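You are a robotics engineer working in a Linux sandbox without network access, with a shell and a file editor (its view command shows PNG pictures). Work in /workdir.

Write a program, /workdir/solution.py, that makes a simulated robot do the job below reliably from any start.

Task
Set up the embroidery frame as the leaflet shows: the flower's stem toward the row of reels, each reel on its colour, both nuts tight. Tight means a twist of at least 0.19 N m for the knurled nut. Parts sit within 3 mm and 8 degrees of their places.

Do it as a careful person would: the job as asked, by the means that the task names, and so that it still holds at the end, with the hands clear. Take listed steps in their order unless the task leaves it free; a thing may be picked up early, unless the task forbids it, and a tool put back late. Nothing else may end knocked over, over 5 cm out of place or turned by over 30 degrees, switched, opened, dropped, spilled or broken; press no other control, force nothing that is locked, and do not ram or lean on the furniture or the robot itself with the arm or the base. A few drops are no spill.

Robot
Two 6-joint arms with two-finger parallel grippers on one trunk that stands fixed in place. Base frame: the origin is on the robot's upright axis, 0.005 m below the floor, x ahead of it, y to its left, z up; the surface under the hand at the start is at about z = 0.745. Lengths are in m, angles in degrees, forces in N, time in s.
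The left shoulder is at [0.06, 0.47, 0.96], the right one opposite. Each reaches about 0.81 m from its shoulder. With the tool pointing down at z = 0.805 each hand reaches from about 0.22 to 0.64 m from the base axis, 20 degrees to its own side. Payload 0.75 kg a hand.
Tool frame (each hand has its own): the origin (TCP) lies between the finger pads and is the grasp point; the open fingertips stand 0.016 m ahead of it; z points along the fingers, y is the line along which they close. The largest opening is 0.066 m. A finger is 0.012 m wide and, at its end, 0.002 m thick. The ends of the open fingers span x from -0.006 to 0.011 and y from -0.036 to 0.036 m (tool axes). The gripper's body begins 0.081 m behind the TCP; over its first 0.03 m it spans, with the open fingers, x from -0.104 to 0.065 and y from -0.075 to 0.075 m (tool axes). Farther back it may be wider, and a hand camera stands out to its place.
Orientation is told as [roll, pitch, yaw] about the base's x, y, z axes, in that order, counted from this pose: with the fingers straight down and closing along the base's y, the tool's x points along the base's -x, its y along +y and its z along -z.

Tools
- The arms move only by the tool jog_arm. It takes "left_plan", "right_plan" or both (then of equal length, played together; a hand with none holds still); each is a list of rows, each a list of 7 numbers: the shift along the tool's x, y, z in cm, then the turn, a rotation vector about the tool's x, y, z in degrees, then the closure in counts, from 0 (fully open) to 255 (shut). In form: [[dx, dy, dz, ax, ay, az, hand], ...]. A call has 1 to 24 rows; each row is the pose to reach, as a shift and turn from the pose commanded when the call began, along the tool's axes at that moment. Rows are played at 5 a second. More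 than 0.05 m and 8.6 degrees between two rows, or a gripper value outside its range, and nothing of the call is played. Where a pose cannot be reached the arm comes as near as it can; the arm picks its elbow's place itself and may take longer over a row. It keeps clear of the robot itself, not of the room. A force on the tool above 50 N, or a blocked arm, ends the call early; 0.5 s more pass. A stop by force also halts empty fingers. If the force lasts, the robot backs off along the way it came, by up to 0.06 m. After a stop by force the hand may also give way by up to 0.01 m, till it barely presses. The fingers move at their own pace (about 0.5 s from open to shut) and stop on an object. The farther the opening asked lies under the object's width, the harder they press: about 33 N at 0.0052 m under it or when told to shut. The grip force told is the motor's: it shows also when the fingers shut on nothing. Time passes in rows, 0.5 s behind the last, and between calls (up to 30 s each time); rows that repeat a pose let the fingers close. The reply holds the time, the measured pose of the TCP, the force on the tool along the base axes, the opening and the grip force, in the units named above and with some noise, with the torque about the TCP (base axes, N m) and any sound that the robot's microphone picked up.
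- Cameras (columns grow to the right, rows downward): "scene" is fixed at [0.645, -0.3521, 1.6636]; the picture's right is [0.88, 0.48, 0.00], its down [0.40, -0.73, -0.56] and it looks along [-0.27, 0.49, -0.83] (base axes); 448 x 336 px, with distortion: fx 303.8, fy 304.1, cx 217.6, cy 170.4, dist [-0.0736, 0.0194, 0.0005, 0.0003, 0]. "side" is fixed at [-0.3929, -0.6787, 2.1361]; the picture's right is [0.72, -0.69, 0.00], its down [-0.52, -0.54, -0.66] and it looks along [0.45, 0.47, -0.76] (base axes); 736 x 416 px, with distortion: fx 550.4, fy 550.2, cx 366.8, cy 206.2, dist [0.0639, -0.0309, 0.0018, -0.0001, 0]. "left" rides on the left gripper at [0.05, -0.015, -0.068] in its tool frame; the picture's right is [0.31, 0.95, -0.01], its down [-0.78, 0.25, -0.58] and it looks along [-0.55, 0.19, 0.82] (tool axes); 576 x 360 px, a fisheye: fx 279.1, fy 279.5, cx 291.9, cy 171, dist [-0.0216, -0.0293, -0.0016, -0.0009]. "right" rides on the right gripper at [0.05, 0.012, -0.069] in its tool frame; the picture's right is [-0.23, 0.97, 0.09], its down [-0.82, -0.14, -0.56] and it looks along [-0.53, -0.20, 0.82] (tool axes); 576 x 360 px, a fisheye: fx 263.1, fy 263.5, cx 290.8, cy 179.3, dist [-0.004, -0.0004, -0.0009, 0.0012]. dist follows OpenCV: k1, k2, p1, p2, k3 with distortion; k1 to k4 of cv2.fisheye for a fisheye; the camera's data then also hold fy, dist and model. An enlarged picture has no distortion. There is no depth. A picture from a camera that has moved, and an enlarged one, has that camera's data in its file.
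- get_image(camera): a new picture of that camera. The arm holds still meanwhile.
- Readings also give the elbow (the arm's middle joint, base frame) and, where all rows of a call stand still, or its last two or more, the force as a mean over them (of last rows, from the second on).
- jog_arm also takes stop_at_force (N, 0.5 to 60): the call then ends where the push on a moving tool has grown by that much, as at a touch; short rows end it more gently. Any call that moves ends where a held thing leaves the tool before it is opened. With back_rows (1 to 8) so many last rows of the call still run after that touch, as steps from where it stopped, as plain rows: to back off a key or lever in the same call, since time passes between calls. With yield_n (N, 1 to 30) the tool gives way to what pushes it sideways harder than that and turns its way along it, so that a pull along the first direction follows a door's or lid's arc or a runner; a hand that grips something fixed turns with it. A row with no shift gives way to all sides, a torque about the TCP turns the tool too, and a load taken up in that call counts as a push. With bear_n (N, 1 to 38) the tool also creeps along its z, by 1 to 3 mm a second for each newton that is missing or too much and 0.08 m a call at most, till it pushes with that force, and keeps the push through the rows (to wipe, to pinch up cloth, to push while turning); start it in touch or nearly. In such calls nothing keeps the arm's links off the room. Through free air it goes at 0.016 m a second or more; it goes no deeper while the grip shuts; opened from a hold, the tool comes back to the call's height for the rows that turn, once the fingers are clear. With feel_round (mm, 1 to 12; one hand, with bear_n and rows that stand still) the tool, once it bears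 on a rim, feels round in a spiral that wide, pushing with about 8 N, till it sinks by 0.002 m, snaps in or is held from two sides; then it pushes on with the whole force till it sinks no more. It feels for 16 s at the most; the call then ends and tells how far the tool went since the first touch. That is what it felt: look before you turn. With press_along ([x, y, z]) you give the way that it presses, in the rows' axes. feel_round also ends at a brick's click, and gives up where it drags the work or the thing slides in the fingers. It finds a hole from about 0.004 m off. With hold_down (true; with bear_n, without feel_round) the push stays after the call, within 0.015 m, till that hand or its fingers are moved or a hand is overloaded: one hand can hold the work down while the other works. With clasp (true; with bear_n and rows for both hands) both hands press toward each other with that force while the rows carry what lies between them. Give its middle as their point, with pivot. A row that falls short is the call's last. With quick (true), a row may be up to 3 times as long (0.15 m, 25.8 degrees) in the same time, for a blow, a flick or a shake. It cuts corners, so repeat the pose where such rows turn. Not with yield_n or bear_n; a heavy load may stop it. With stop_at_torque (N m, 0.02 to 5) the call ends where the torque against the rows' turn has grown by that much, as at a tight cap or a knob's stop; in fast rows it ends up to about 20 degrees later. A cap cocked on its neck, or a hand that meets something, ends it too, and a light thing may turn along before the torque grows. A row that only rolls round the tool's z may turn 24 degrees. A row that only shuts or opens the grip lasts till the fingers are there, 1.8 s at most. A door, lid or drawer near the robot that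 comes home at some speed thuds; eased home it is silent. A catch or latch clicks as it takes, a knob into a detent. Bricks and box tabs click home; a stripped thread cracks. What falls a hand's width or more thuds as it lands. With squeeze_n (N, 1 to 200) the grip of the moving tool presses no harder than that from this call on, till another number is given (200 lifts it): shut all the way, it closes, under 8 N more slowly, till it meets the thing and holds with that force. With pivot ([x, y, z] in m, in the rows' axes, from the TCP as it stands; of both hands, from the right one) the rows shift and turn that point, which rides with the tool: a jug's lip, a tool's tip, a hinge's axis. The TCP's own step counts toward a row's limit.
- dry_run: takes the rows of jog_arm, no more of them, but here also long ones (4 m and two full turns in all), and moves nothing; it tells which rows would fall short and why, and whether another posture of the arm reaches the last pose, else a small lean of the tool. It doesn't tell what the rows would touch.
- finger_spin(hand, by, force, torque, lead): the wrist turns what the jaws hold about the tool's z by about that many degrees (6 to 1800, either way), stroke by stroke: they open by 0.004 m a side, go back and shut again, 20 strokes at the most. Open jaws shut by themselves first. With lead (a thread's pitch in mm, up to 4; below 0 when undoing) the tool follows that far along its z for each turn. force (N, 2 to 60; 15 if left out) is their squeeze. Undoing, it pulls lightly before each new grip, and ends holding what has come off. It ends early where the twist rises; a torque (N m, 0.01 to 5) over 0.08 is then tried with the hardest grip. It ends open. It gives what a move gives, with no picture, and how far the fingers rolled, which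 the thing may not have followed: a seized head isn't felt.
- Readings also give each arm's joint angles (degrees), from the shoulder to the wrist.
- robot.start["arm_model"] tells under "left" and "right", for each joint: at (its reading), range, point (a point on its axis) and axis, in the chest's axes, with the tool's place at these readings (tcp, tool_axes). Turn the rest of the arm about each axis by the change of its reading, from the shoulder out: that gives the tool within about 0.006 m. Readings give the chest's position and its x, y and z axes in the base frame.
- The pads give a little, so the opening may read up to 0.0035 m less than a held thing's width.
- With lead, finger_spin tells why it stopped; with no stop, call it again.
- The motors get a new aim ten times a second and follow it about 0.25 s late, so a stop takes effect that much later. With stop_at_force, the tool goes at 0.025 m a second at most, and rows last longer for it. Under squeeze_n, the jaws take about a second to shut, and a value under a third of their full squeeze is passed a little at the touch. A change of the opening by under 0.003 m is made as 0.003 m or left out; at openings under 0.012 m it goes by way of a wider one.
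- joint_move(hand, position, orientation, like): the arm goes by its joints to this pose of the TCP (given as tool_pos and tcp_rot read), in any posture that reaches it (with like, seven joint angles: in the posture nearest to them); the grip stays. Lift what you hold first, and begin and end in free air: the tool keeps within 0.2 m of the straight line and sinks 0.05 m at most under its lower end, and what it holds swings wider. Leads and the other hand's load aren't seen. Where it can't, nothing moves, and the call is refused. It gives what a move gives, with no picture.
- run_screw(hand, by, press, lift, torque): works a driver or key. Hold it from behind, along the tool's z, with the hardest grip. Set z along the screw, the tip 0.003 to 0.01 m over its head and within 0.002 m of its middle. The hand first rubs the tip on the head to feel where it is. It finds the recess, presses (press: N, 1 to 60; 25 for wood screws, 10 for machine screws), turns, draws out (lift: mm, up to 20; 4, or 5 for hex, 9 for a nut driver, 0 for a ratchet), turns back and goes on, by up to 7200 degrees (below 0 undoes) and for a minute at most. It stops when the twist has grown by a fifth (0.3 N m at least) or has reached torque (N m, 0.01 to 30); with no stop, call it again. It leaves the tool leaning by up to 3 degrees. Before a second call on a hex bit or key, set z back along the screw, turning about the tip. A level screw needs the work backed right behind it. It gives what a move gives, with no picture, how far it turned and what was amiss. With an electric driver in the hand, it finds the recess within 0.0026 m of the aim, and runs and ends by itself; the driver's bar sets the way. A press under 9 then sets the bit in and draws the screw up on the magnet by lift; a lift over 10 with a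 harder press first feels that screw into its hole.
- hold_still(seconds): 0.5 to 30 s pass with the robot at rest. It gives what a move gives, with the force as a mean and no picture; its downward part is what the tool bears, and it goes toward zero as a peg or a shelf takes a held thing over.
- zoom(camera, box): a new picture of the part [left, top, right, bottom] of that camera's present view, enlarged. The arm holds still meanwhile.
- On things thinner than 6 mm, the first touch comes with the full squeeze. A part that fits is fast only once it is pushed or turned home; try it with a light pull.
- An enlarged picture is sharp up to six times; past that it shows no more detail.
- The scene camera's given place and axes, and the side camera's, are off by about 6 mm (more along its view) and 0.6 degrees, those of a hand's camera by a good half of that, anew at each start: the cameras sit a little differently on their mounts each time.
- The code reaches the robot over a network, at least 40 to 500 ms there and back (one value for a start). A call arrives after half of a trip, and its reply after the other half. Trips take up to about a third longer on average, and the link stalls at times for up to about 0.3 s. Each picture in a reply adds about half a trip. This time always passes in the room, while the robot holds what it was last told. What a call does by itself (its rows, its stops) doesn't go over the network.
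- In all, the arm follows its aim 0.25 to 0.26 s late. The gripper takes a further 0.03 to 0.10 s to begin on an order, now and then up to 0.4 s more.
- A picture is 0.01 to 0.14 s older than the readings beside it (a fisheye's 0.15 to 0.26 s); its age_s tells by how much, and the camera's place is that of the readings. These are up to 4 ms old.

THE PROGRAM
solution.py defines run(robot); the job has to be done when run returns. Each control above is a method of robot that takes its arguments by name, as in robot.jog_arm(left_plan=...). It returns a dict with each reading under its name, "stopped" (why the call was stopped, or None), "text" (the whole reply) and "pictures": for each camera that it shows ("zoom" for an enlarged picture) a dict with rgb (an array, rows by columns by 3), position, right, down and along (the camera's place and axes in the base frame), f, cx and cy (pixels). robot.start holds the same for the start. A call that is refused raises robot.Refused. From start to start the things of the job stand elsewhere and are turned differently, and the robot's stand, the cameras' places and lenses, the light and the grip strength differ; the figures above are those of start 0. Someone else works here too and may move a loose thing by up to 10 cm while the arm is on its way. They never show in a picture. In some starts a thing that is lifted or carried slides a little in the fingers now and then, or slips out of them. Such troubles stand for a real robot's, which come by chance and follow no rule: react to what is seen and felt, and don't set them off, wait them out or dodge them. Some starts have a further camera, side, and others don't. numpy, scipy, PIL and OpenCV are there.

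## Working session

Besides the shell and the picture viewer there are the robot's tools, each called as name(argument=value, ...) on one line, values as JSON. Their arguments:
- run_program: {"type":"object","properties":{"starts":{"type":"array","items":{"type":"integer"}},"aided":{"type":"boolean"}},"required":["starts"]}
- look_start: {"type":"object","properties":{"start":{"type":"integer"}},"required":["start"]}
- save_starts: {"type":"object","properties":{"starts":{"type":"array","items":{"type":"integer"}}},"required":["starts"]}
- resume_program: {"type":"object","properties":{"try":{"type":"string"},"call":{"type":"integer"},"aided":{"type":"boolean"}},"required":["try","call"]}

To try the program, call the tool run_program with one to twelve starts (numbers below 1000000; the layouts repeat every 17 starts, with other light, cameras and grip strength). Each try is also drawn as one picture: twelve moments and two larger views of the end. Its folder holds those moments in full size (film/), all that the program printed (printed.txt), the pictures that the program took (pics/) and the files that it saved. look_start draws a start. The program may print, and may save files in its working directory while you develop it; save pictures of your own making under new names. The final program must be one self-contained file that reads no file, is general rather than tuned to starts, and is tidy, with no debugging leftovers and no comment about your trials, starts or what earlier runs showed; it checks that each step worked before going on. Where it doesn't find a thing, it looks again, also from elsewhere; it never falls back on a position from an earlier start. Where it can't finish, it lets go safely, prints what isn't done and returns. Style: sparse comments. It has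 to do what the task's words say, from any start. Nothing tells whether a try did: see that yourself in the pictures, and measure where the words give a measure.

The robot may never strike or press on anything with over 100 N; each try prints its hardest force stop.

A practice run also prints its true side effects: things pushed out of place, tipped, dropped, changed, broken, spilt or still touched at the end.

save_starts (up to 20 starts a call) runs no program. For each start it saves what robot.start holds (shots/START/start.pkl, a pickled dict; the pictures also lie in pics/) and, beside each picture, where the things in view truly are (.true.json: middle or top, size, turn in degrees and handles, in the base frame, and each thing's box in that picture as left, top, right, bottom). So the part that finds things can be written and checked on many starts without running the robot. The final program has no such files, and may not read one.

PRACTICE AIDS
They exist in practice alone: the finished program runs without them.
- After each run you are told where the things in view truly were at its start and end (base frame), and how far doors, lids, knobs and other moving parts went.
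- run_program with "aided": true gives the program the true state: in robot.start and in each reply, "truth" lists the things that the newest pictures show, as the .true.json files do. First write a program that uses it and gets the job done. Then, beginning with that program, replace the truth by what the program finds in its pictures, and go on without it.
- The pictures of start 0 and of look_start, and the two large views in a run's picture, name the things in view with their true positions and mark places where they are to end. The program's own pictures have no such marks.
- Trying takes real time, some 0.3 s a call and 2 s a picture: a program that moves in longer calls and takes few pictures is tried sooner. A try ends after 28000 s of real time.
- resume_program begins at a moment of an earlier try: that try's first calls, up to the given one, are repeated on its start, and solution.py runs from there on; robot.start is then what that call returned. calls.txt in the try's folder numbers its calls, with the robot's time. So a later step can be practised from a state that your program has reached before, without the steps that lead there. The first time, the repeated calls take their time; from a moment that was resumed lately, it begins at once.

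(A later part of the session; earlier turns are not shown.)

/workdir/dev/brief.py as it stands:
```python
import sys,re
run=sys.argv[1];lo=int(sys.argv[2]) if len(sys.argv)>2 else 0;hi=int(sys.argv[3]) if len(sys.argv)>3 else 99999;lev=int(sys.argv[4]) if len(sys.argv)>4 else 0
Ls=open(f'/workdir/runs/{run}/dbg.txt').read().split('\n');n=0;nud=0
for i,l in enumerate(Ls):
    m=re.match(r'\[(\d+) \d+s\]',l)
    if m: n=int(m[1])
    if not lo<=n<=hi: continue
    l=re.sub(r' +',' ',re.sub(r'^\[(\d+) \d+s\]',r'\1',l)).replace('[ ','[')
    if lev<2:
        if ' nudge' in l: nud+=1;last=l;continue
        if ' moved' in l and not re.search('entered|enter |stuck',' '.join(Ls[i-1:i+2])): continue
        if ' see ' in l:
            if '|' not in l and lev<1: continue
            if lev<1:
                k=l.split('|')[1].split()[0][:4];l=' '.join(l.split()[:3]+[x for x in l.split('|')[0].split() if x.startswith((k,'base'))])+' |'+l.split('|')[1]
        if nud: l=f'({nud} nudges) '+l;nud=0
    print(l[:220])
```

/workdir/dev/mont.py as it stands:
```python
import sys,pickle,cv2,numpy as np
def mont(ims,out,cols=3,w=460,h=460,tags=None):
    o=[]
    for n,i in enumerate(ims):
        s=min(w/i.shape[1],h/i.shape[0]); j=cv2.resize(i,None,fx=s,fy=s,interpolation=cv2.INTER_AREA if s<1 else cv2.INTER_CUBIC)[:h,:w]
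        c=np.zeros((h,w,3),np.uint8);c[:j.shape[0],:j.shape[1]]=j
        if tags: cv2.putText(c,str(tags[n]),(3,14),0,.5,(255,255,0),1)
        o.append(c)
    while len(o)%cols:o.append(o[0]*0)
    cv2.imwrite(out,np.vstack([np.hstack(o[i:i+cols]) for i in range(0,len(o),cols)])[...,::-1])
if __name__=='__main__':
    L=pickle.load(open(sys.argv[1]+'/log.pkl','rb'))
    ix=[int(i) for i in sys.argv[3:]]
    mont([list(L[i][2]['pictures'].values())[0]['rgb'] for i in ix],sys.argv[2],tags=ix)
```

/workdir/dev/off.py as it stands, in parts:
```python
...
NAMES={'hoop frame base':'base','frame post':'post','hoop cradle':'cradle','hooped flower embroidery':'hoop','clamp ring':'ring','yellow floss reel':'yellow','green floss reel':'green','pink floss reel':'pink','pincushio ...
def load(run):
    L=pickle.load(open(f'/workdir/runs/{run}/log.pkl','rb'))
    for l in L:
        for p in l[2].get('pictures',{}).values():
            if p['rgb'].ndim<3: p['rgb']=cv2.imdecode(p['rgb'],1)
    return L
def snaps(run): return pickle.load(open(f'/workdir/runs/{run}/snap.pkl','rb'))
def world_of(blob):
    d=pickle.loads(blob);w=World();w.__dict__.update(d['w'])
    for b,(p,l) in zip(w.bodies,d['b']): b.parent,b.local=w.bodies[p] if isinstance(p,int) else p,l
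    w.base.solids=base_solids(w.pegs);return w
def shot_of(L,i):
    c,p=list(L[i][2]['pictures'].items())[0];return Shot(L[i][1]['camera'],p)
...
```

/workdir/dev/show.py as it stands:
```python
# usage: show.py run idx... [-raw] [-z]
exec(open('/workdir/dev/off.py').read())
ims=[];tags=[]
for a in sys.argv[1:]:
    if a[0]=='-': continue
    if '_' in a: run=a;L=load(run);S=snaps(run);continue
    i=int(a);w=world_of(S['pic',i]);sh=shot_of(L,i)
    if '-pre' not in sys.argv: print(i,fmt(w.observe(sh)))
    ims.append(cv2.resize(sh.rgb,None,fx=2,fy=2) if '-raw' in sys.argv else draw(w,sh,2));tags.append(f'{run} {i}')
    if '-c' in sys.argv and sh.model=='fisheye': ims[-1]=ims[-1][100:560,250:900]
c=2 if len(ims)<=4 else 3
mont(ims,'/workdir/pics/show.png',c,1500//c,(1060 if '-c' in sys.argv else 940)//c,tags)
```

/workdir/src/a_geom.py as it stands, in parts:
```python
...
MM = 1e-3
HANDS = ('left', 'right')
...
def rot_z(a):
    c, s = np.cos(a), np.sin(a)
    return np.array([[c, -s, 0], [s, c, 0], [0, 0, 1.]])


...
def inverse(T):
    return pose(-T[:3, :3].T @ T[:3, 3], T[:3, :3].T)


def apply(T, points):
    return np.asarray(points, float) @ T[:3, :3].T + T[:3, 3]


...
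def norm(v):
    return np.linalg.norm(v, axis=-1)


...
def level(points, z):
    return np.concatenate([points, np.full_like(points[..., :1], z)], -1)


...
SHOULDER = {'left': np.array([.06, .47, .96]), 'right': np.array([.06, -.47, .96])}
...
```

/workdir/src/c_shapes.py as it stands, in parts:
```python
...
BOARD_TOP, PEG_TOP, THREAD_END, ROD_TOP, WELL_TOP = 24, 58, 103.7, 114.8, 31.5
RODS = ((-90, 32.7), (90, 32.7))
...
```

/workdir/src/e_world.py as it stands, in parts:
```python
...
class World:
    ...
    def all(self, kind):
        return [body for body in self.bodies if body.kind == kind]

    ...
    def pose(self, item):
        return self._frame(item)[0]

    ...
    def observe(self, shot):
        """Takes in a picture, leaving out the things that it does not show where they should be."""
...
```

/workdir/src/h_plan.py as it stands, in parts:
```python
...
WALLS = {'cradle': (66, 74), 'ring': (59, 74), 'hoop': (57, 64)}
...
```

View /workdir/pics/show.png

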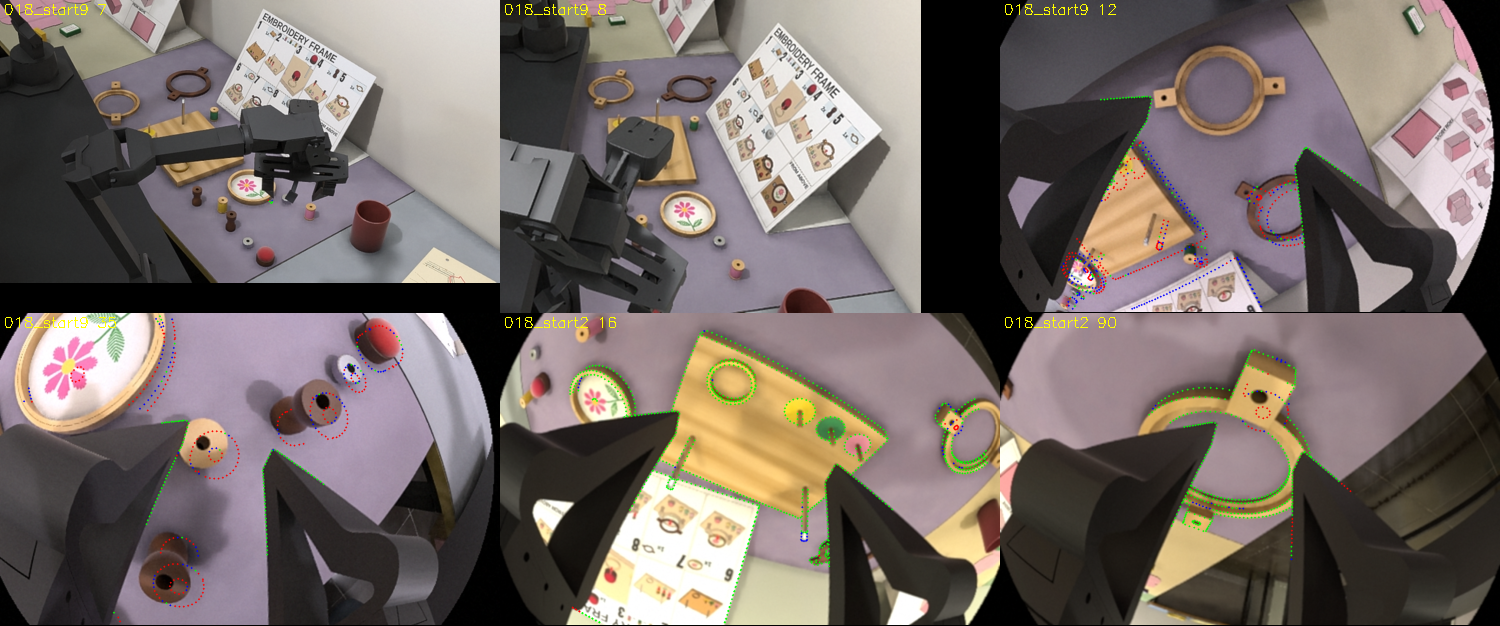

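```bash
cd /workdir && export OMP_NUM_THREADS=1 OPENBLAS_NUM_THREADS=1 && echo 7; python3 dev/brief.py 018_start7 170 186 1 | cut -c1-170; echo 4;  python3 dev/brief.py 018_start4 225 262 0 | cut -c1-170; echo 16;  python3 dev/brief.py 018_start16 140 186 0 | cut -c1-170;
```

```text
7
172 grip right 66.0 -> 66.0 0.1
175 grip left 37.6 -> 37.9 0.0
176 see left base:0.65/179 hoop:0.84/153 post:0.00/74 post:0.62/17 nut:0.28/14 left:0.89/41
176 TROUBLE the post is not where it was
180 grip left 66.0 -> 66.0 0.0
182 see right base:0.64/267 crad:0.02/13 ring:0.80/104 hoop:0.87/110 cush:0.44/15 pink:0.90/25 gree:0.82/28 yell:0.83/27 post:0.75/32 nut:0.67/23 nut:0.68/23 righ:0.96/51
182 found post post err [-1. 1.1 0.1] tilt 0.0/0
182 === MARK advance post
182 carry post left cost 1.1 tilt 26 True [0.521, 0.117, 0.759]
186 grip left 37.6 -> 37.9 0.1
4
(2 nudges) 228 grip right 0.0 -> 26.5 32.9
230 see right base:0.80/91 post:0.89/91 | post err [-0.4 -0.4 0.1] tilt 0.6/1 doubt 0.41
230 place post
233 see right base:0.85/132 post:0.66/34 post:0.90/98 | post err [0.2 -0.3 0.4] tilt 0.6/1 doubt 0.41
233 enter
234 moved right 4 miss [0.9 0.8 -3.1 0.2 -0.4 -0.1] F [4.3, 4.2, 4.1]
235 see right base:0.87/129 post:0.78/28 post:0.87/98 | post err [-0.1 0.5 0.5] tilt 1.0/1 doubt 0.43
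236 see left base:0.79/127 post:0.77/87 | post err [-0.2 0.4 0.5] tilt 1.1/1 doubt 0.25
237 see scene base:0.82/209 post:0.69/31 | post err [-0.2 0.3 0.4] tilt 1.1/1 doubt 0.24
(6 nudges) 245 see right base:0.83/119 post:0.85/16 post:0.89/93 | post err [-0.8 0.4 0.2] tilt 0.9/1 doubt 0.41
245 entered
246 moved right 23 miss [0.6 0.4 6.2 0.3 -0.3 -0. ] F [6.7, 6.8, -1.1]
247 see right base:0.82/123 post:0.85/14 post:0.89/98 | post err [0. -0.3 -0.2] tilt 0.3/0 doubt 0.43
248 see left base:0.79/124 post:0.85/92 | post err [-0.2 -0.4 -0.1] tilt 0.4/0 doubt 0.24
251 see right base:0.74/122 post:0.85/14 post:0.89/96 | post err [-0.7 0.2 0.5] tilt 0.1/0 doubt 0.43
252 see left base:0.82/121 post:0.83/91 | post err [-0.8 0.1 0.5] tilt 0.1/0 doubt 0.25
255 see right base:0.83/122 post:0.83/14 post:0.87/101 | post err [-0.8 -0.2 0.4] tilt 0.2/0 doubt 0.42
256 see left base:0.81/122 post:0.86/90 | post err [-0.9 -0.3 0.5] tilt 0.2/0 doubt 0.24
259 see right base:0.84/122 post:0.85/14 post:0.85/104 | post err [-0.3 -0.2 0.7] tilt 0.9/1 doubt 0.42
260 see left base:0.81/120 post:0.86/91 | post err [-0.5 -0.3 0.8] tilt 0.8/1 doubt 0.24
261 TROUBLE the post catches on the rods
261 Traceback (most recent call last):
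 File "solution.py", line 1804, in run
 try: _run(REC)
 ~~~~^^^^^
 File "solution.py", line 1707, in run
 for s in job.steps(): job.install(s)
 ~~~~~~~~~~~^^^
 File "solution.py", line 1679, in install
 self.advance(step)
 ~~~~~~~~~~~~^^^^^^
 File "solution.py", line 1757, in g
 r=f(*a,**k)
 File "solution.py", line 1672, in advance
 self.place(self.arms[carry.hand], body, parent, seat, (step.mouth - height) * MM * world.scale * direct)
 ~~~~~~~~~~^^^^^^^^^^^^^^^^^^^^^^^^^^^^^^^^^^^^^^^^^^^^^^^^^^^^^^^^^^^^^^^^^^^^^^^^^^^^^^^^^^^^^^^^^^^^^^
 File "solution.py", line 1757, in g
 r=f(*a,**k)
 File "solution.py", line 1583, in place
 self.pass_thread(arm, body, goal)
 ~~~~~~~~~~~~~~~~^^^^^^^^^^^^^^^^^
 File "solution.py", line 1757, in g
 r=f(*a,**k)
 File "solution.py", line 1561, in pass_thread
 raise Trouble(f'the {body.kind} catches on the rods')
<run_path>.Trouble: the post catches on the rods

261 === MARK end

16
140 grip right 38.4 -> 38.5 0.1
142 placed post err [-0.4 1.1 0.3] tilt 0.0/0 [0. 0.2 0. 0. 0. -0. ]
142 seat error [-180.9 -194.9 -25.7 -0. 0. 0. ] False
142 === MARK advance post
142 carry post left cost 0.2 tilt -0 True [0.421, 0.155, 0.763]
146 grip right 66.0 -> 66.0 0.1
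149 grip left 39.8 -> 40.0 0.1
153 grip left 0.0 -> 26.2 32.6
155 see left base:0.93/101 post:0.60/87 post:0.85/12 | post err [-0.4 0.2 -0. ] tilt 0.6/0 doubt 0.35
155 place post
159 see left base:0.84/170 post:0.90/79 | post err [1.1 -0.4 0.6] tilt 0.3/0 doubt 0.41
159 enter
160 moved left 3 miss [0. -0.7 0.5 -0.1 -0.1 -0.1] F [0.7, -0.5, 4.6]
161 see left base:0.82/179 post:0.88/80 | post err [1.1 -1.2 0.6] tilt 0.8/1 doubt 0.43
162 see right base:0.38/121 post:0.25/68 | post err [1.1 -1.2 0.6] tilt 0.8/1 doubt 0.43
163 see scene base:0.85/143 post:0.84/57 | post err [0.9 -1. 0.8] tilt 0.9/1 doubt 0.30
165 see left base:0.85/180 post:0.85/82 | post err [0.6 -0.7 0. ] tilt 0.3/0 doubt 0.38
165 entered
166 moved left 21 miss [1.1 0.4 5. -0.4 -0.3 0.2] F [2.5, -0.8, 14.0]
167 see left base:0.83/173 post:0.85/82 | post err [1.1 -0.8 0.2] tilt 0.5/1 doubt 0.40
168 see right base:0.39/93 post:0.18/57 | post err [1.1 -0.7 0.2] tilt 0.5/1 doubt 0.39
169 see scene base:0.83/136 post:0.84/55 | post err [1. -0.6 0.4] tilt 0.5/1 doubt 0.29
172 see left base:0.83/173 post:0.86/80 | post err [1.2 -1. 0.4] tilt 0.5/1 doubt 0.39
173 see right base:0.37/93 post:0.19/51 | post err [1.2 -1. 0.4] tilt 0.5/1 doubt 0.39
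174 see scene base:0.84/136 post:0.87/56 | post err [1. -0.9 0.6] tilt 0.5/1 doubt 0.28
177 see left base:0.80/172 post:0.87/82 | post err [1.4 -0.2 0.2] tilt 0.3/1 doubt 0.39
178 see right base:0.36/95 post:0.20/57 | post err [1.4 -0.2 0.2] tilt 0.3/1 doubt 0.39
179 see scene base:0.84/136 post:0.86/54 | post err [1.2 -0. 0.4] tilt 0.3/1 doubt 0.28
182 see left base:0.80/168 post:0.89/82 post:0.22/2 | post err [1.4 -0.1 0.4] tilt 1.1/1 doubt 0.39
183 see right base:0.37/93 post:0.22/60 | post err [1.4 -0.1 0.4] tilt 1.1/1 doubt 0.39
184 see scene base:0.85/136 post:0.86/56 | post err [1.2 -0. 0.5] tilt 1.1/1 doubt 0.28
185 TROUBLE the post catches on the rods
185 Traceback (most recent call last):
 File "solution.py", line 1804, in run
 try: _run(REC)
 ~~~~^^^^^
 File "solution.py", line 1707, in run
 for s in job.steps(): job.install(s)
 ~~~~~~~~~~~^^^
 File "solution.py", line 1679, in install
 self.advance(step)
 ~~~~~~~~~~~~^^^^^^
 File "solution.py", line 1757, in g
 r=f(*a,**k)
 File "solution.py", line 1672, in advance
 self.place(self.arms[carry.hand], body, parent, seat, (step.mouth - height) * MM * world.scale * direct)
 ~~~~~~~~~~^^^^^^^^^^^^^^^^^^^^^^^^^^^^^^^^^^^^^^^^^^^^^^^^^^^^^^^^^^^^^^^^^^^^^^^^^^^^^^^^^^^^^^^^^^^^^^
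 File "solution.py", line 1757, in g
 r=f(*a,**k)
 File "solution.py", line 1583, in place
 self.pass_thread(arm, body, goal)
 ~~~~~~~~~~~~~~~~^^^^^^^^^^^^^^^^^
 File "solution.py", line 1757, in g
 r=f(*a,**k)
 File "solution.py", line 1561, in pass_thread
 raise Trouble(f'the {body.kind} catches on the rods')
<run_path>.Trouble: the post catches on the rods

185 === MARK end
```

```bash
cd /workdir && export OMP_NUM_THREADS=1 OPENBLAS_NUM_THREADS=1 && echo 13; python3 dev/brief.py 018_start13 205 320 0 | cut -c1-150; echo 15;  python3 dev/brief.py 018_start15 285 390 0 | cut -c1-150
```

```text
13
205 moved left 21 miss [-0.5 -0.1 -0.9 -0.1 0.2 0. ] F [2.4, -0.2, 3.8]
206 see left base:0.84/110 post:0.83/86 | post err [-0.4 -0.2 -0.4] tilt 0.2/0 doubt 0.90
207 see right base:0.77/177 post:0.80/50 | post err [-0.4 -0.2 -0.5] tilt 0.2/0 doubt 0.29
208 see scene base:0.77/153 post:0.75/66 | post err [-0.4 -0.4 -0.4] tilt 0.2/0 doubt 0.19
208 passed
210 grip left 36.3 -> 36.2 0.0
212 placed post err [0.2 -0.6 -0.5] tilt 0.4/0 [0.3 -0.3 -0.2 0.1 -0.3 0. ]
212 seat error [0.2 -0.4 -0.2 -0. -0.4 0. ] True
212 === MARK advance post
212 carry post left cost 0.4 tilt 9 True [0.468, 0.089, 0.77]
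216 grip left 37.7 -> 36.2 0.0
220 grip left 0.0 -> 24.0 32.7
222 see left post:0.80/80 | post err [1.5 -1.4 -0.2] tilt 0.4/0 doubt 0.97
222 place post
225 see left base:0.92/96 post:0.87/10 post:0.86/83 | post err [0.5 -0.7 -0.1] tilt 0.4/0 doubt 0.44
225 enter
226 moved left 3 miss [-0.5 -0.9 0. -0.1 0.2 -0.1] F [2.9, -2.1, 3.6]
227 see left base:0.92/94 post:0.93/6 post:0.86/81 | post err [0.9 -0.5 0.3] tilt 0.6/1 doubt 0.49
228 see right base:0.74/210 post:0.84/72 post:0.75/63 | post err [0.6 -0.5 0.4] tilt 0.6/1 doubt 0.26
229 see scene base:0.77/131 post:0.77/58 | post err [0.6 -0.6 0.4] tilt 0.6/1 doubt 0.20
(4 nudges) 235 see left base:0.90/96 post:0.89/7 post:0.79/89 | post err [0.2 0.1 -0.2] tilt 1.3/1 doubt 0.46
235 entered
236 moved left 18 miss [-0.3 -0.1 0.5 -0.3 -0.1 0.1] F [14.6, -13.9, -0.7]
237 see left base:0.88/104 post:0.91/7 post:0.81/85 | post err [0.7 -0.2 -0.1] tilt 0.3/0 doubt 0.49
238 see right base:0.72/172 post:0.90/51 post:0.72/64 | post err [0.6 -0.3 -0.2] tilt 0.4/0 doubt 0.26
239 see scene base:0.81/127 post:0.74/59 | post err [0.6 -0.4 -0.1] tilt 0.4/0 doubt 0.20
239 passed
241 grip left 36.0 -> 35.8 0.1
243 placed post err [0.4 -0.7 -0.5] tilt 0.2/0 [0.7 -0.3 -0.2 0.1 -0.1 -0. ]
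243 seat error [0.4 -0.6 -0.2 0. -0.2 0. ] True
243 === MARK advance cradle
243 carry cradle left cost 1.9 tilt -9 True [0.478, 0.177, 0.819]
246 grip left 19.9 -> 19.8 0.0
250 grip left 0.0 -> 7.7 33.2
252 see left base:0.67/109 crad:0.78/235 | cradle err [-0.2 -0.9 0.7] tilt 0.2/0 yaw 121.3/-64.0 doubt 0.40
252 place cradle
255 see left base:0.81/151 crad:0.73/204 | cradle err [0.5 -0.6 0.3] tilt 0.1/0 yaw 84.0/-101.0 doubt 0.38
255 enter
256 moved left 3 miss [0. -0.1 -0.6 0.1 0. -0.1] F [2.5, -2.9, 2.8]
257 see left base:0.68/140 crad:0.71/197 | cradle err [0.6 -0.7 0.7] tilt 0.7/1 yaw 83.5/-102.0 doubt 0.35
258 see right base:0.55/167 crad:0.39/332 | cradle err [0.3 -0.5 0.3] tilt 0.8/1 yaw 83.9/-102.0 doubt 0.30
259 see side base:0.81/185 crad:0.48/145 | cradle err [0.2 -0.5 0.3] tilt 0.8/1 yaw 84.1/-102.0 doubt 0.22
(1 nudges) 262 see left base:0.82/147 crad:0.72/197 | cradle err [-0. -0.3 0.1] tilt 0.5/0 yaw 83.5/-102.0 doubt 0.32
264 see left base:0.81/147 crad:0.70/197 | cradle err [-0.3 -0.1 0.8] tilt 0.3/1 yaw 83.6/-102.0 doubt 0.35
265 see right base:0.63/167 crad:0.63/333 | cradle err [-0.4 -0. 0.7] tilt 0.4/1 yaw 83.7/-102.0 doubt 0.30
266 see side base:0.80/187 crad:0.48/141 | cradle err [-0.4 -0.1 0.7] tilt 0.4/1 yaw 83.7/-102.0 doubt 0.22
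268 see left base:0.78/148 crad:0.69/193 | cradle err [0.3 -0.5 -0.2] tilt 1.7/2 yaw 83.7/-102.0 doubt 0.33
270 see left base:0.83/147 crad:0.69/195 | cradle err [-0.1 0.2 0.3] tilt 0.9/1 yaw 83.6/-102.0 doubt 0.36
271 see right base:0.62/166 crad:0.65/331 | cradle err [-0.2 0.3 0.1] tilt 1.0/1 yaw 83.8/-102.0 doubt 0.29
272 see side base:0.82/184 crad:0.49/138 | cradle err [-0.2 0.2 0.1] tilt 1.0/1 yaw 83.9/-102.0 doubt 0.21
(1 nudges) 275 see left base:0.79/142 crad:0.70/189 | cradle err [0.1 0.4 -0.2] tilt 0.9/1 yaw 83.6/-103.0 doubt 0.32
277 see left base:0.83/143 crad:0.71/191 | cradle err [0.7 -0.3 -0.4] tilt 0.7/1 yaw 83.3/-103.0 doubt 0.34
278 see right base:0.62/162 crad:0.65/325 | cradle err [0.6 -0.2 -0.2] tilt 0.8/1 yaw 83.3/-103.0 doubt 0.28
279 see side base:0.81/182 crad:0.47/138 | cradle err [0.6 -0.2 -0.3] tilt 0.8/1 yaw 83.4/-103.0 doubt 0.21
281 see left base:0.82/140 crad:0.70/189 | cradle err [0. 0.2 -0.1] tilt 0.4/0 yaw 83.5/-102.0 doubt 0.32
283 see left base:0.86/144 crad:0.73/191 | cradle err [0.7 0.4 0.4] tilt 0.7/1 yaw 83.6/-102.0 doubt 0.33
284 see right base:0.61/168 crad:0.60/330 | cradle err [0.6 0.4 0. ] tilt 0.6/1 yaw 83.8/-102.0 doubt 0.28
285 see side base:0.81/181 crad:0.47/133 | cradle err [0.6 0.3 0. ] tilt 0.6/1 yaw 83.8/-102.0 doubt 0.20
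(4 nudges) 291 see left base:0.84/149 crad:0.71/188 | cradle err [0.4 -0.3 -0.3] tilt 0.2/0 yaw 83.5/-103.0 doubt 0.32
293 see left base:0.84/148 crad:0.71/192 | cradle err [0.3 -0.5 0.1] tilt 1.0/1 yaw 83.4/-103.0 doubt 0.35
294 see right base:0.66/169 crad:0.63/332 | cradle err [0.2 -0.4 0.1] tilt 1.0/1 yaw 83.4/-103.0 doubt 0.28
295 see side base:0.80/187 crad:0.44/133 | cradle err [0.2 -0.5 0.1] tilt 1.0/1 yaw 83.4/-103.0 doubt 0.21
(3 nudges) 300 see left base:0.84/148 crad:0.71/189 | cradle err [0.3 -0.1 -0.1] tilt 0.5/1 yaw 83.6/-102.0 doubt 0.33
302 see left base:0.71/149 crad:0.72/192 | cradle err [0.2 0.5 -0.1] tilt 0.8/1 yaw 83.7/-102.0 doubt 0.34
303 see right base:0.65/172 crad:0.63/331 | cradle err [0.2 0.4 0.2] tilt 0.8/1 yaw 83.6/-102.0 doubt 0.28
304 see side base:0.80/186 crad:0.44/130 | cradle err [0.3 0.4 0.2] tilt 0.8/1 yaw 83.6/-102.0 doubt 0.21
(1 nudges) 307 see left base:0.79/148 crad:0.73/182 | cradle err [0.3 -0.3 -0.2] tilt 0.1/0 yaw 83.6/-102.0 doubt 0.32
309 see left base:0.83/144 crad:0.72/188 | cradle err [0.5 0. 0. ] tilt 0.7/1 yaw 83.8/-102.0 doubt 0.35
310 see right base:0.64/163 crad:0.64/326 | cradle err [0.4 0. -0.2] tilt 0.6/1 yaw 84.0/-102.0 doubt 0.28
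311 see side base:0.79/181 crad:0.48/128 | cradle err [0.3 -0. -0.2] tilt 0.6/1 yaw 84.1/-102.0 doubt 0.20
(3 nudges) 316 see left base:0.85/144 crad:0.70/182 | cradle err [0.7 0.3 -0. ] tilt 0.7/1 yaw 83.5/-103.0 doubt 0.33
316 TROUBLE the cradle does not go on
316 Traceback (most recent call last):
 File "solution.py", line 1804, in run
 try: _run(REC)
 ~~~~^^^^^
 File "solution.py", line 1707, in run
 for s in job.steps(): job.install(s)
 ~~~~~~~~~~~^^^
 File "solution.py", line 1679, in install
 self.advance(step)
 ~~~~~~~~~~~~^^^^^^
 File "solution.py", line 1757, in g
 r=f(*a,**k)
 File "solution.py", line 1672, in advance
 self.place(self.arms[carry.hand], body, parent, seat, (step.mouth - height) * MM * world.scale * direct)
 ~~~~~~~~~~^^^^^^^^^^^^^^^^^^^^^^^^^^^^^^^^^^^^^^^^^^^^^^^^^^^^^^^^^^^^^^^^^^^^^^^^^^^^^^^^^^^^^^^^^^^^^^
 File "solution.py", line 1757, in g
 r=f(*a,**k)
 File "solution.py", line 1581, in place
 self.enter(arm, body, lambda: goal(drop), drop)
 ~~~~~~~~~~^^^^^^^^^^^^^^^^^^^^^^^^^^^^^^^^^^^^^
 File "solution.py", line 1757, in g
 r=f(*a,**k)
 File "solution.py", line 1545, in enter
 raise Trouble(f'the {body.kind} does not go on')
<run_path>.Trouble: the cradle does not go on

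316 === MARK end

15
286 grip left 27.4 -> 27.0 0.0
(1 nudges) 291 grip left 0.0 -> 13.8 32.8
293 see left base:0.48/28 ring:0.83/241 | ring err [0.1 0.9 -0.4] tilt 0.6/0 yaw -161.6/18.0 doubt 0.77
293 place ring
297 see left base:0.83/82 ring:0.81/230 | ring err [0.5 -0.7 -0.4] tilt 0.1/0 yaw 104.4/-76.0 doubt 0.31
297 enter
298 moved left 4 miss [-0.7 0. 0.9 0. 0.1 -0.1] F [1.0, -1.8, 4.3]
299 see left base:0.86/58 ring:0.83/225 | ring err [0.2 -0.2 0.2] tilt 0.5/1 yaw 104.3/-76.0 doubt 0.29
300 see right base:0.58/106 ring:0.74/151 | ring err [0.1 -0.2 0.1] tilt 0.5/1 yaw 104.3/-76.0 doubt 0.22
(3 nudges) 305 see left base:0.85/54 ring:0.83/226 | ring err [0.5 -0.4 0.2] tilt 0.3/0 yaw 104.2/-76.0 doubt 0.25
305 entered
306 moved left 22 miss [-0.5 0.2 3.6 -0.2 -0.4 0.1] F [-2.6, 3.5, 7.4]
307 see left base:0.85/57 ring:0.85/220 | ring err [0.3 -0.6 0. ] tilt 2.3/2 yaw 104.7/-75.0 doubt 0.27
308 see right base:0.51/123 ring:0.04/133 | ring err [0.3 -0.6 4. ] tilt 2.3/2 yaw 104.7/-76.0 doubt 0.25
311 see left base:0.87/59 ring:0.77/198 | ring err [-0.2 -0.9 -0.2] tilt 0.3/0 yaw 104.5/-76.0 doubt 0.23
311 passed
313 grip left 25.8 -> 25.8 0.1
315 placed ring err [-0.1 -0.6 -0.6] tilt 0.3/0 yaw 104.4/-76.0 [-0.3 -0.5 0.2 -0.1 -0.3 0. ]
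315 seat error [0.5 -0.2 0.2 0.3 -0.1 -0. ] True
315 === MARK advance nut
315 carry nut right cost 0.6 tilt 18 True [0.404, -0.076, 0.847]
318 grip left 66.0 -> 65.7 0.0
321 grip right 38.8 -> 39.0 0.1
(1 nudges) 326 grip right 0.0 -> 25.5 33.3
328 see right base:0.55/146 nut:0.69/69 | nut err [0.8 -0.6 -0.4] tilt 0.5/0 doubt 0.81
328 place nut
332 see right base:0.76/84 nut:0.70/69 | nut err [-0.5 -0.7 0.7] tilt 0.5/0 doubt 0.78
332 enter
333 moved right 3 miss [1.7 0.5 0.4 -0.3 -0.2 -0.2] F [0.9, 2.6, 4.5]
334 see right base:0.83/72 nut:0.71/65 | nut err [-0.4 -0.4 0.3] tilt 0.5/1 doubt 0.68
(3 nudges) 339 see right base:0.91/65 nut:0.67/69 | nut err [-0.1 -0.2 0.7] tilt 0.1/0 doubt 0.62
341 see right base:0.67/69 nut:0.72/69 | nut err [-0.5 0.4 -2.5] tilt 0.7/1 doubt 0.63
(4 nudges) 347 see right base:0.86/66 nut:0.67/70 | nut err [-0.7 -0.2 0.7] tilt 0.2/0 doubt 0.61
349 see right base:0.89/68 nut:0.69/70 | nut err [-1.1 0.1 -0.1] tilt 0.1/0 doubt 0.63
(1 nudges) 352 see right base:0.86/66 nut:0.65/71 | nut err [-0.5 -0.5 0.7] tilt 0.3/0 doubt 0.60
354 see right base:0.83/73 nut:0.72/71 | nut err [-0.8 -0.5 0.4] tilt 0.7/1 doubt 0.62
(1 nudges) 357 see right base:0.77/67 nut:0.60/71 | nut err [-0. -0.2 0.9] tilt 0.2/0 doubt 0.61
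359 see right base:0.87/66 nut:0.66/71 | nut err [-0.7 -1. 0.2] tilt 0.2/0 doubt 0.62
(6 nudges) 367 see right base:0.83/66 nut:0.68/71 | nut err [-0.9 -1. 0.9] tilt 0.4/1 doubt 0.59
369 see right base:0.87/67 nut:0.40/71 | nut err [-0.6 -1.1 0.3] tilt 1.9/8 doubt 0.69
(2 nudges) 373 see right base:0.89/68 nut:0.44/72 | nut err [-1.4 -0.8 -0.1] tilt 2.1/7 doubt 0.67
375 see right base:0.89/70 nut:0.51/72 | nut err [-1.1 -0.8 0.4] tilt 2.6/5 doubt 0.66
(5 nudges) 382 see right base:0.82/76 nut:0.69/71 | nut err [0.4 0.3 0.7] tilt 0.3/0 doubt 0.57
384 see right base:0.84/66 nut:0.70/71 | nut err [0.3 0.1 0.3] tilt 0.6/1 doubt 0.60
(2 nudges) 388 see right base:0.85/67 nut:0.71/71 | nut err [-0.5 -0.5 1.1] tilt 0.4/0 doubt 0.57
388 TROUBLE the nut does not go on
388 Traceback (most recent call last):
 File "solution.py", line 1804, in run
 try: _run(REC)
 ~~~~^^^^^
 File "solution.py", line 1707, in run
 for s in job.steps(): job.install(s)
 ~~~~~~~~~~~^^^
 File "solution.py", line 1679, in install
 self.advance(step)
 ~~~~~~~~~~~~^^^^^^
 File "solution.py", line 1757, in g
 r=f(*a,**k)
 File "solution.py", line 1672, in advance
 self.place(self.arms[carry.hand], body, parent, seat, (step.mouth - height) * MM * world.scale * direct)
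 ~~~~~~~~~~^^^^^^^^^^^^^^^^^^^^^^^^^^^^^^^^^^^^^^^^^^^^^^^^^^^^^^^^^^^^^^^^^^^^^^^^^^^^^^^^^^^^^^^^^^^^^^
 File "solution.py", line 1757, in g
 r=f(*a,**k)
 File "solution.py", line 1581, in place
 self.enter(arm, body, lambda: goal(drop), drop)
 ~~~~~~~~~~^^^^^^^^^^^^^^^^^^^^^^^^^^^^^^^^^^^^^
 File "solution.py", line 1757, in g
 r=f(*a,**k)
 File "solution.py", line 1545, in enter
 raise Trouble(f'the {body.kind} does not go on')
<run_path>.Trouble: the nut does not go on

388 === MARK end
```

```bash
cd /workdir && export OMP_NUM_THREADS=1 OPENBLAS_NUM_THREADS=1 && sed -i "s/^    if not lo<=n<=hi: continue/    if not lo<=n<=hi or (not m and 'Error' not in l): continue/" dev/brief.py && cat > dev/rel.py <<'E'
# usage: rel.py run lo hi : the held part's holes against the rods after each picture
exec(open('/workdir/dev/off.py').read())
np.set_printoptions(precision=1)
run=sys.argv[1];L=load(run);S=snaps(run)
for i in range(int(sys.argv[2]),int(sys.argv[3])+1):
    if ('pic',i) not in S or ('pic',i+1) in S: continue
    w=world_of(S['pic',i]);w.observe(shot_of(L,i))
    for b in w.bodies:
        if b.known and b.parent in HANDS:
            T=inverse(w.pose(w.base))@w.pose(b);H=apply(T,np.array([[-.09,0,0],[.09,0,0]] if b.kind in WALLS else [[0,0,0]])*w.scale)/MM
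            rods=level(np.array(RODS),ROD_TOP)*w.scale
            d=np.array([min((h-r for r in rods),key=norm) for h in H])@w.pose(w.base)[:3,:3].T
            v=w.pose(b)[:3,3]-SHOULDER[b.parent];d=d@rot_z(np.arctan2(v[1],v[0]))
            t=[t for t in L[i][2].get('truth',[]) if NAMES.get(t['name'])==b.kind];tb=[t for t in L[i][2].get('truth',[]) if NAMES.get(t['name'])=='base']
            t=sorted(t,key=lambda t:norm(t['centre']-w.pose(b)[:3,3]))
            print(i,b.kind,'rad/lat/z',*d,'true z',t and tb and round((t[0]['foot_top_z'][0]-tb[0]['foot_top_z'][1])/MM,1),'F',L[i][2].get(b.parent+'_contact_force'))
E
python3 dev/rel.py 018_start4 234 261; python3 dev/rel.py 018_start16 160 185;python3 dev/rel.py 018_start13 256 316;python3 dev/rel.py 018_start15 333 388; python3 - <<'E'
import pickle
L=pickle.load(open('/workdir/runs/018_start13/log.pkl','rb'))
for t in L[316][2]['truth']:
    if t['name'] in('hoop cradle','hoop frame base'): print(t)
E
```

```text
237 post rad/lat/z [ 2.4 -0.2  2.9] true z 3.0 F None
245 post rad/lat/z [-0.9 -0.4 -4.3] true z -4.0 F None
248 post rad/lat/z [  1.    0.1 -11.6] true z -12.0 F None
252 post rad/lat/z [  0.6  -0.5 -13. ] true z -13.0 F None
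256 post rad/lat/z [  0.9  -0.  -13. ] true z -13.0 F None
260 post rad/lat/z [ -0.5  -0.5 -12.7] true z -13.0 F None
163 post rad/lat/z [ 1.6 -0.4  6.7] true z 6.0 F None
165 post rad/lat/z [-0.8 -0.2 -6.2] true z -6.0 F None
169 post rad/lat/z [  0.    0.7 -12.7] true z -13.0 F None
174 post rad/lat/z [  0.4   0.8 -12.6] true z -13.0 F None
179 post rad/lat/z [  0.6   0.7 -12.7] true z -13.0 F None
184 post rad/lat/z [  0.3   0.8 -12.6] true z -13.0 F None
259 cradle rad/lat/z [2.1 0.3 6.1] [ 0.9 -0.4  4.7] true z 3.0 F None
262 cradle rad/lat/z [-0.4  0.2 -0.2] [-0.1  0.3  0.7] true z -1.0 F None
266 cradle rad/lat/z [ 0.9 -0.   5.4] [ 0.6 -0.2  4.3] true z 3.0 F None
268 cradle rad/lat/z [ 0.3  0.4 -0.4] [0.3 0.3 0.3] true z -3.0 F None
272 cradle rad/lat/z [1.3 0.5 6.9] [ 0.4 -0.   5.7] true z 4.0 F None
275 cradle rad/lat/z [ 0.9  0.6 -0. ] [ 1.1  0.6 -0.1] true z -2.0 F None
279 cradle rad/lat/z [2.2 0.8 6.1] [2.7 1.1 5.7] true z 4.0 F None
281 cradle rad/lat/z [1.5 0.9 0. ] [1.9 1.1 0.1] true z -1.0 F None
285 cradle rad/lat/z [-0.4  2.   5.7] [-0.9  1.7  4.8] true z 3.0 F None
291 cradle rad/lat/z [-1.3  1.9 -0.4] [-0.9  2.1  0.1] true z 0.0 F None
295 cradle rad/lat/z [ 0.5 -0.8  7.1] [ 0.9 -0.6  5.4] true z 4.0 F None
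300 cradle rad/lat/z [-1.  -0.1 -0.3] [-0.9  0.   0.4] true z -1.0 F None
304 cradle rad/lat/z [ 0.8 -0.8  8.3] [ 0.8 -0.8  6.4] true z 5.0 F None
307 cradle rad/lat/z [-0.1 -1.   0.1] [-0.3 -1.1 -0.1] true z -1.0 F None
311 cradle rad/lat/z [ 3.1 -0.9  6.5] [ 1.8 -1.7  5.5] true z 4.0 F None
316 cradle rad/lat/z [ 1.6 -1.4 -0.1] [ 2.  -1.2  0.4] true z -1.0 F None
334 nut rad/lat/z [ 2.9 -0.6  6.5] true z 6.0 F None
339 nut rad/lat/z [-0.4  0.4 -1.1] true z -2.0 F None
341 nut rad/lat/z [1.7 0.6 4.7] true z 7.0 F None
347 nut rad/lat/z [-0.4  0.4 -1.1] true z -2.0 F None
349 nut rad/lat/z [ 0.7 -0.4  4. ] true z 4.0 F None
352 nut rad/lat/z [-0.8  0.4 -1.1] true z -1.0 F None
354 nut rad/lat/z [2.  0.3 6.5] true z 6.0 F None
357 nut rad/lat/z [-0.5  0.5 -1. ] true z -1.0 F None
359 nut rad/lat/z [-0.   0.5  0.4] true z 0.0 F None
367 nut rad/lat/z [2.1 1.3 1. ] true z 0.0 F None
369 nut rad/lat/z [-2.5  0.5  6.5] true z 5.0 F None
373 nut rad/lat/z [0.7 1.8 1.1] true z 0.0 F None
375 nut rad/lat/z [ 0.2 -0.4  7.5] true z 6.0 F None
382 nut rad/lat/z [-0.3 -0.3 -1.2] true z -1.0 F None
384 nut rad/lat/z [ 1.  -0.3  5.4] true z 5.0 F None
388 nut rad/lat/z [-0.5  0.3 -0.8] true z -2.0 F None
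{'name': 'hoop frame base', 'centre': [0.447, 0.178, 0.802], 'size': [0.257, 0.213, 0.114], 'yaw': -97.0, 'tilt': 0, 'foot_top_z': [0.745, 0.859]}
{'name': 'hoop cradle', 'centre': [0.479, 0.172, 0.869], 'size': [0.21, 0.147, 0.02], 'yaw': -103.0, 'tilt': 1, 'foot_top_z': [0.858, 0.88]}
```

```bash
cd /workdir && export OMP_NUM_THREADS=1 OPENBLAS_NUM_THREADS=1 && python3 dev/show.py 018_start13 262 265 266 268
```

```text
262 base:0.82/147 cradle:0.72/197 ring:0.75/8 cushion:0.47/43 post:0.76/18 nut:0.61/27 nut:0.63/20 left:0.97/36
265 base:0.63/167 cradle:0.63/333 ring:0.88/235 post:0.70/32 post:0.86/49 right:0.98/32
266 base:0.80/187 cradle:0.48/141 ring:0.93/133 hoop:0.81/87 cushion:0.38/37 green:0.62/4 post:0.63/18
268 base:0.78/148 cradle:0.69/193 ring:0.84/4 cushion:0.48/43 post:0.85/18 nut:0.54/27 nut:0.61/20 left:0.96/33
```

View /workdir/pics/show.png

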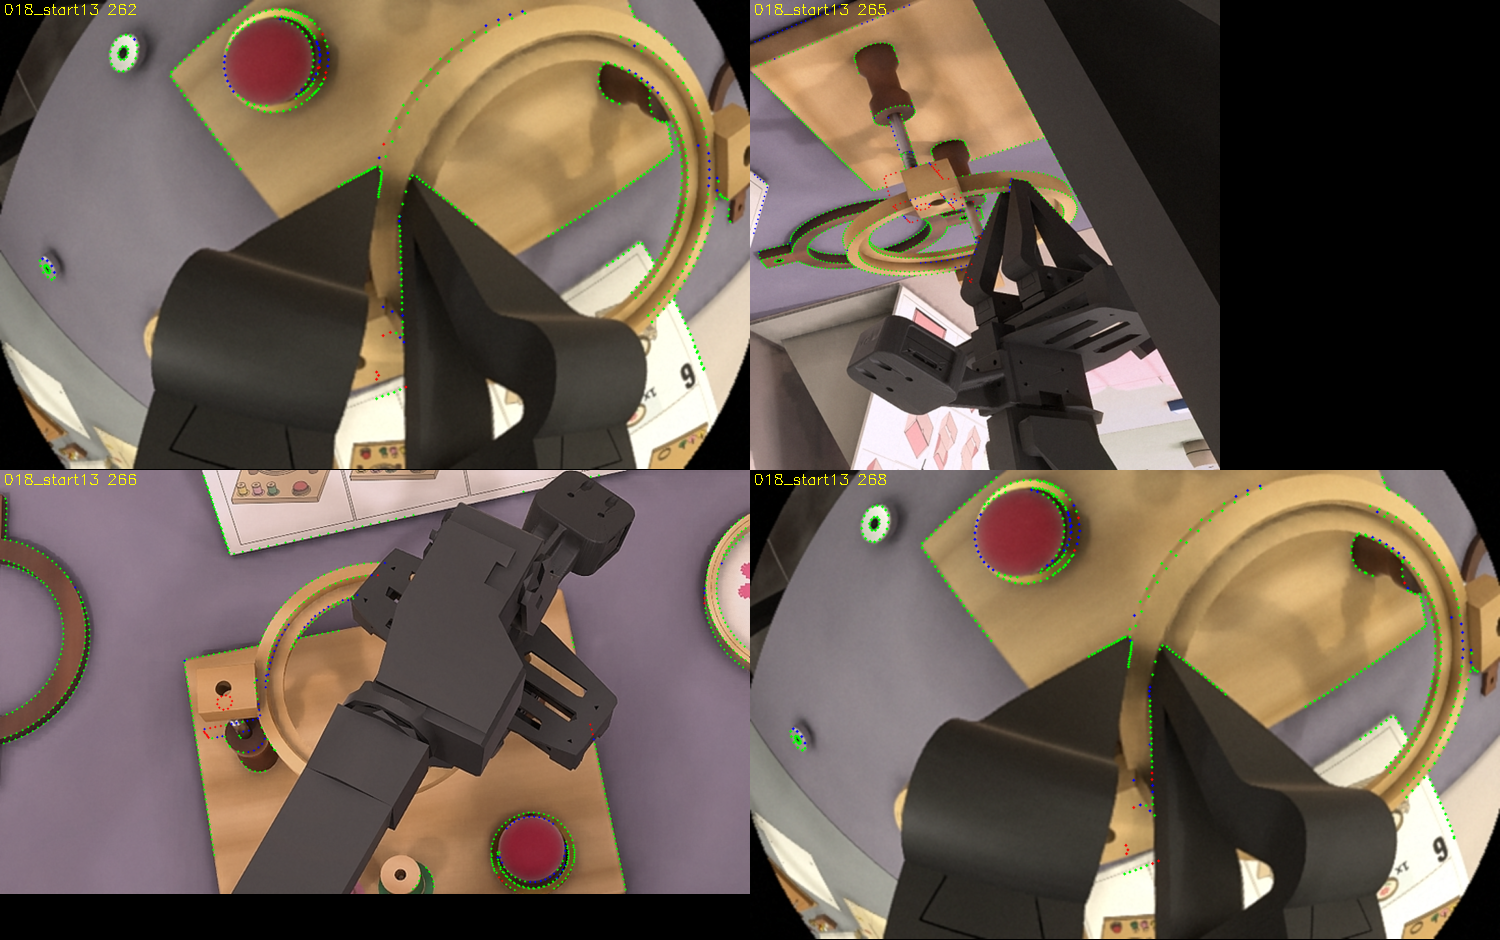

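```bash
cd /workdir && export OMP_NUM_THREADS=1 OPENBLAS_NUM_THREADS=1 && cat > dev/moved.py <<'E'
import pickle,sys,glob,numpy as np
for f in sorted(sum((glob.glob(f'/workdir/runs/{a}*/log.pkl') for a in sys.argv[1:]),[])):
    L=pickle.load(open(f,'rb'));seen={};low=None;grips=[]
    for i,(n,k,r) in enumerate(L):
        for h in('left','right'):
            if r.get(h+'_gripper_force',0)>5: grips.append(r[h+'_tool_pos'])
        if not r.get('pictures'): continue
        for t in r.get('truth',[]):
            if 'foot_top_z' not in t: continue
            if t['name']=='hoop frame base': low=t['foot_top_z'][0]
        for t in r.get('truth',[]):
            if 'foot_top_z' not in t: continue
            c=np.array(t['centre']);old=seen.setdefault(t['name'],[])
            if all(np.linalg.norm(c-o)>.008 for o in old):
                near=min([np.linalg.norm(c-g) for g in grips[-25:]]+[1])
                if len(old)>=(2 if t['name'] in('frame post','knurled nut') else 1) and near>(.1 if t['size'][0]>.1 else .04): print(f.split('/')[-2],i,r['time_s'],t['name'],c,t['tilt'],'was',old[-1])
                old.append(c)
E
python3 dev/moved.py 016 018; grep -E "found post|carry post|placed post" runs/018_start7/dbg.txt | cut -c1-120; for s in 5 7 11; do for n in $(grep -A40 "place nut" runs/018_start$s/dbg.txt | grep entered | sed 's/\[\([0-9]*\).*/\1/'); do python3 dev/rel.py 018_start$s $((n-12)) $n | tail -2; done; done; for f in runs/018*/dbg.txt; do awk '/ place /{k=$4} / enter$/{e=substr($1,2)} / entered/{a=substr($1,2); printf "%s:%d ",k,a-e} / passed/{printf "(%d) ",substr($1,2)-a} END{print ""}' $f; done
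```

```text
[16 39s]   found post post err [-1.7  0.7  0.1] tilt 0.0/0
[16 39s]   found post post err [-1.9 -0.8  0.1] tilt 0.0/0
[168 291s] carry post left cost 2.0 tilt 33 True [0.521, 0.117, 0.759]
[182 326s]   found post post err [-1.   1.1  0.1] tilt 0.0/0
[182 326s] carry post left cost 1.1 tilt 26 True [0.521, 0.117, 0.759]
[216 383s] placed post err [ 1.3 -0.5  0.2] tilt 0.0/0 [ 0.8  0.6 -0.5 -0.  -0.  -0. ]
[216 383s] carry post right cost 0.5 tilt 9 True [0.484, -0.057, 0.759]
[275 464s] placed post err [-0.3 -0.   0.6] tilt 0.1/0 [ 0.4  0.2 -0.1 -0.  -0.1 -0. ]
402 nut rad/lat/z [-0.1 -0.1  5.8] true z 5.0 F None
405 nut rad/lat/z [-0.8 -0.3 -2.8] true z -3.0 F None
569 nut rad/lat/z [ 3.1 -0.2  8. ] true z 7.0 F None
577 nut rad/lat/z [-0.2  0.2 -2.6] true z -3.0 F None
421 nut rad/lat/z [-0.7  0.3  6.6] true z 6.0 F None
427 nut rad/lat/z [-0.9 -0.1 -2.5] true z -3.0 F None
538 nut rad/lat/z [-0.6 -1.5  2.3] true z 2.0 F None
544 nut rad/lat/z [ 0.2 -0.  -2.9] true z -3.0 F None
308 nut rad/lat/z [ 0.6 -1.   6.1] true z 5.0 F None
314 nut rad/lat/z [-0.5  0.1 -2.9] true z -3.0 F None
476 nut rad/lat/z [ 0.9 -0.6  5.2] true z 5.0 F None
480 nut rad/lat/z [ 0.4 -0.1 -2.8] true z -3.0 F None
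pink:5 green:5 yellow:10 cushion:5 post:9 (3) post:5 (3) cradle:8 (3) hoop:7 ring:17 (12) nut:9 nut:7 
yellow:6 pink:9 green:12 cushion:8 post:7 (4) post:10 (4) 
yellow:7 green:8 pink:9 cushion:7 
yellow:7 pink:6 green:7 cushion:8 post:12 (7) post:8 (8) cradle:7 (3) hoop:6 ring:8 (6) 
yellow:7 pink:7 green:7 cushion:5 post:6 
pink:7 green:9 
yellow:8 green:12 pink:6 cushion:4 post:14 (15) post:12 
green:9 yellow:8 pink:8 cushion:6 post:6 (7) post:12 (3) cradle:7 (16) hoop:7 ring:10 (4) nut:13 nut:10 
yellow:8 pink:8 green:6 cushion:6 
green:14 pink:6 yellow:14 cushion:6 post:10 (7) post:29 (7) cradle:15 (9) hoop:6 ring:11 (11) nut:9 nut:10 
yellow:6 green:9 pink:8 cushion:4 
Traceback (most recent call last):
  File "/workdir/dev/moved.py", line 16, in <module>
    if len(old)>=(2 if t['name'] in('frame post','knurled nut') else 1) and near>(.1 if t['size'][0]>.1 else .04): print(f.split('/')[-2],i,r['time_s'],t['name'],c,t['tilt'],'was',old[-1])
                                                                                                                                            ~^^^^^^^^^^
KeyError: 'time_s'
```

```bash
cd /workdir && export OMP_NUM_THREADS=1 OPENBLAS_NUM_THREADS=1 && for s in 6 8 14; do grep -B1 -m1 "TROUBLE the cush" runs/018_start$s/dbg.txt | head -1| cut -c1-150; done; a=$(for s in 6 8 14; do echo 018_start$s $(grep -m1 "TROUBLE the cush" runs/018_start$s/dbg.txt | sed 's/\[\([0-9]*\).*/\1/'); done); python3 dev/show.py -c $a 018_start7 176
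```

```text
[168 334s]   see right  base:0.64/341 ring:0.66/127 hoop:0.58/90 cush:0.33/40 pink:0.50/9 gree:0.76/28 yell:0.69/2 post:0.02/31 righ:0.95/42
[150 286s]   see right  base:0.78/399 crad:0.72/9 hoop:0.92/80 cush:0.33/47 pink:0.66/16 post:0.90/9 nut:0.59/8 righ:0.49/25
[156 334s]   see left  base:0.75/281 ring:0.86/46 cush:0.37/42 pink:0.76/56 gree:0.84/23 post:0.86/14 left:0.98/50
168 base:0.64/341 ring:0.66/127 hoop:0.58/90 cushion:0.33/40 pink:0.50/9 green:0.76/28 yellow:0.69/2 post:0.02/31 right:0.95/42
150 base:0.78/399 cradle:0.72/9 hoop:0.92/80 cushion:0.33/47 pink:0.66/16 post:0.90/9 nut:0.59/8 right:0.49/25
156 base:0.75/281 ring:0.86/46 cushion:0.37/42 pink:0.76/56 green:0.84/23 post:0.86/14 left:0.98/50
176 base:0.65/179 hoop:0.84/153 post:0.00/74 post:0.62/17 nut:0.28/14 left:0.89/41
```

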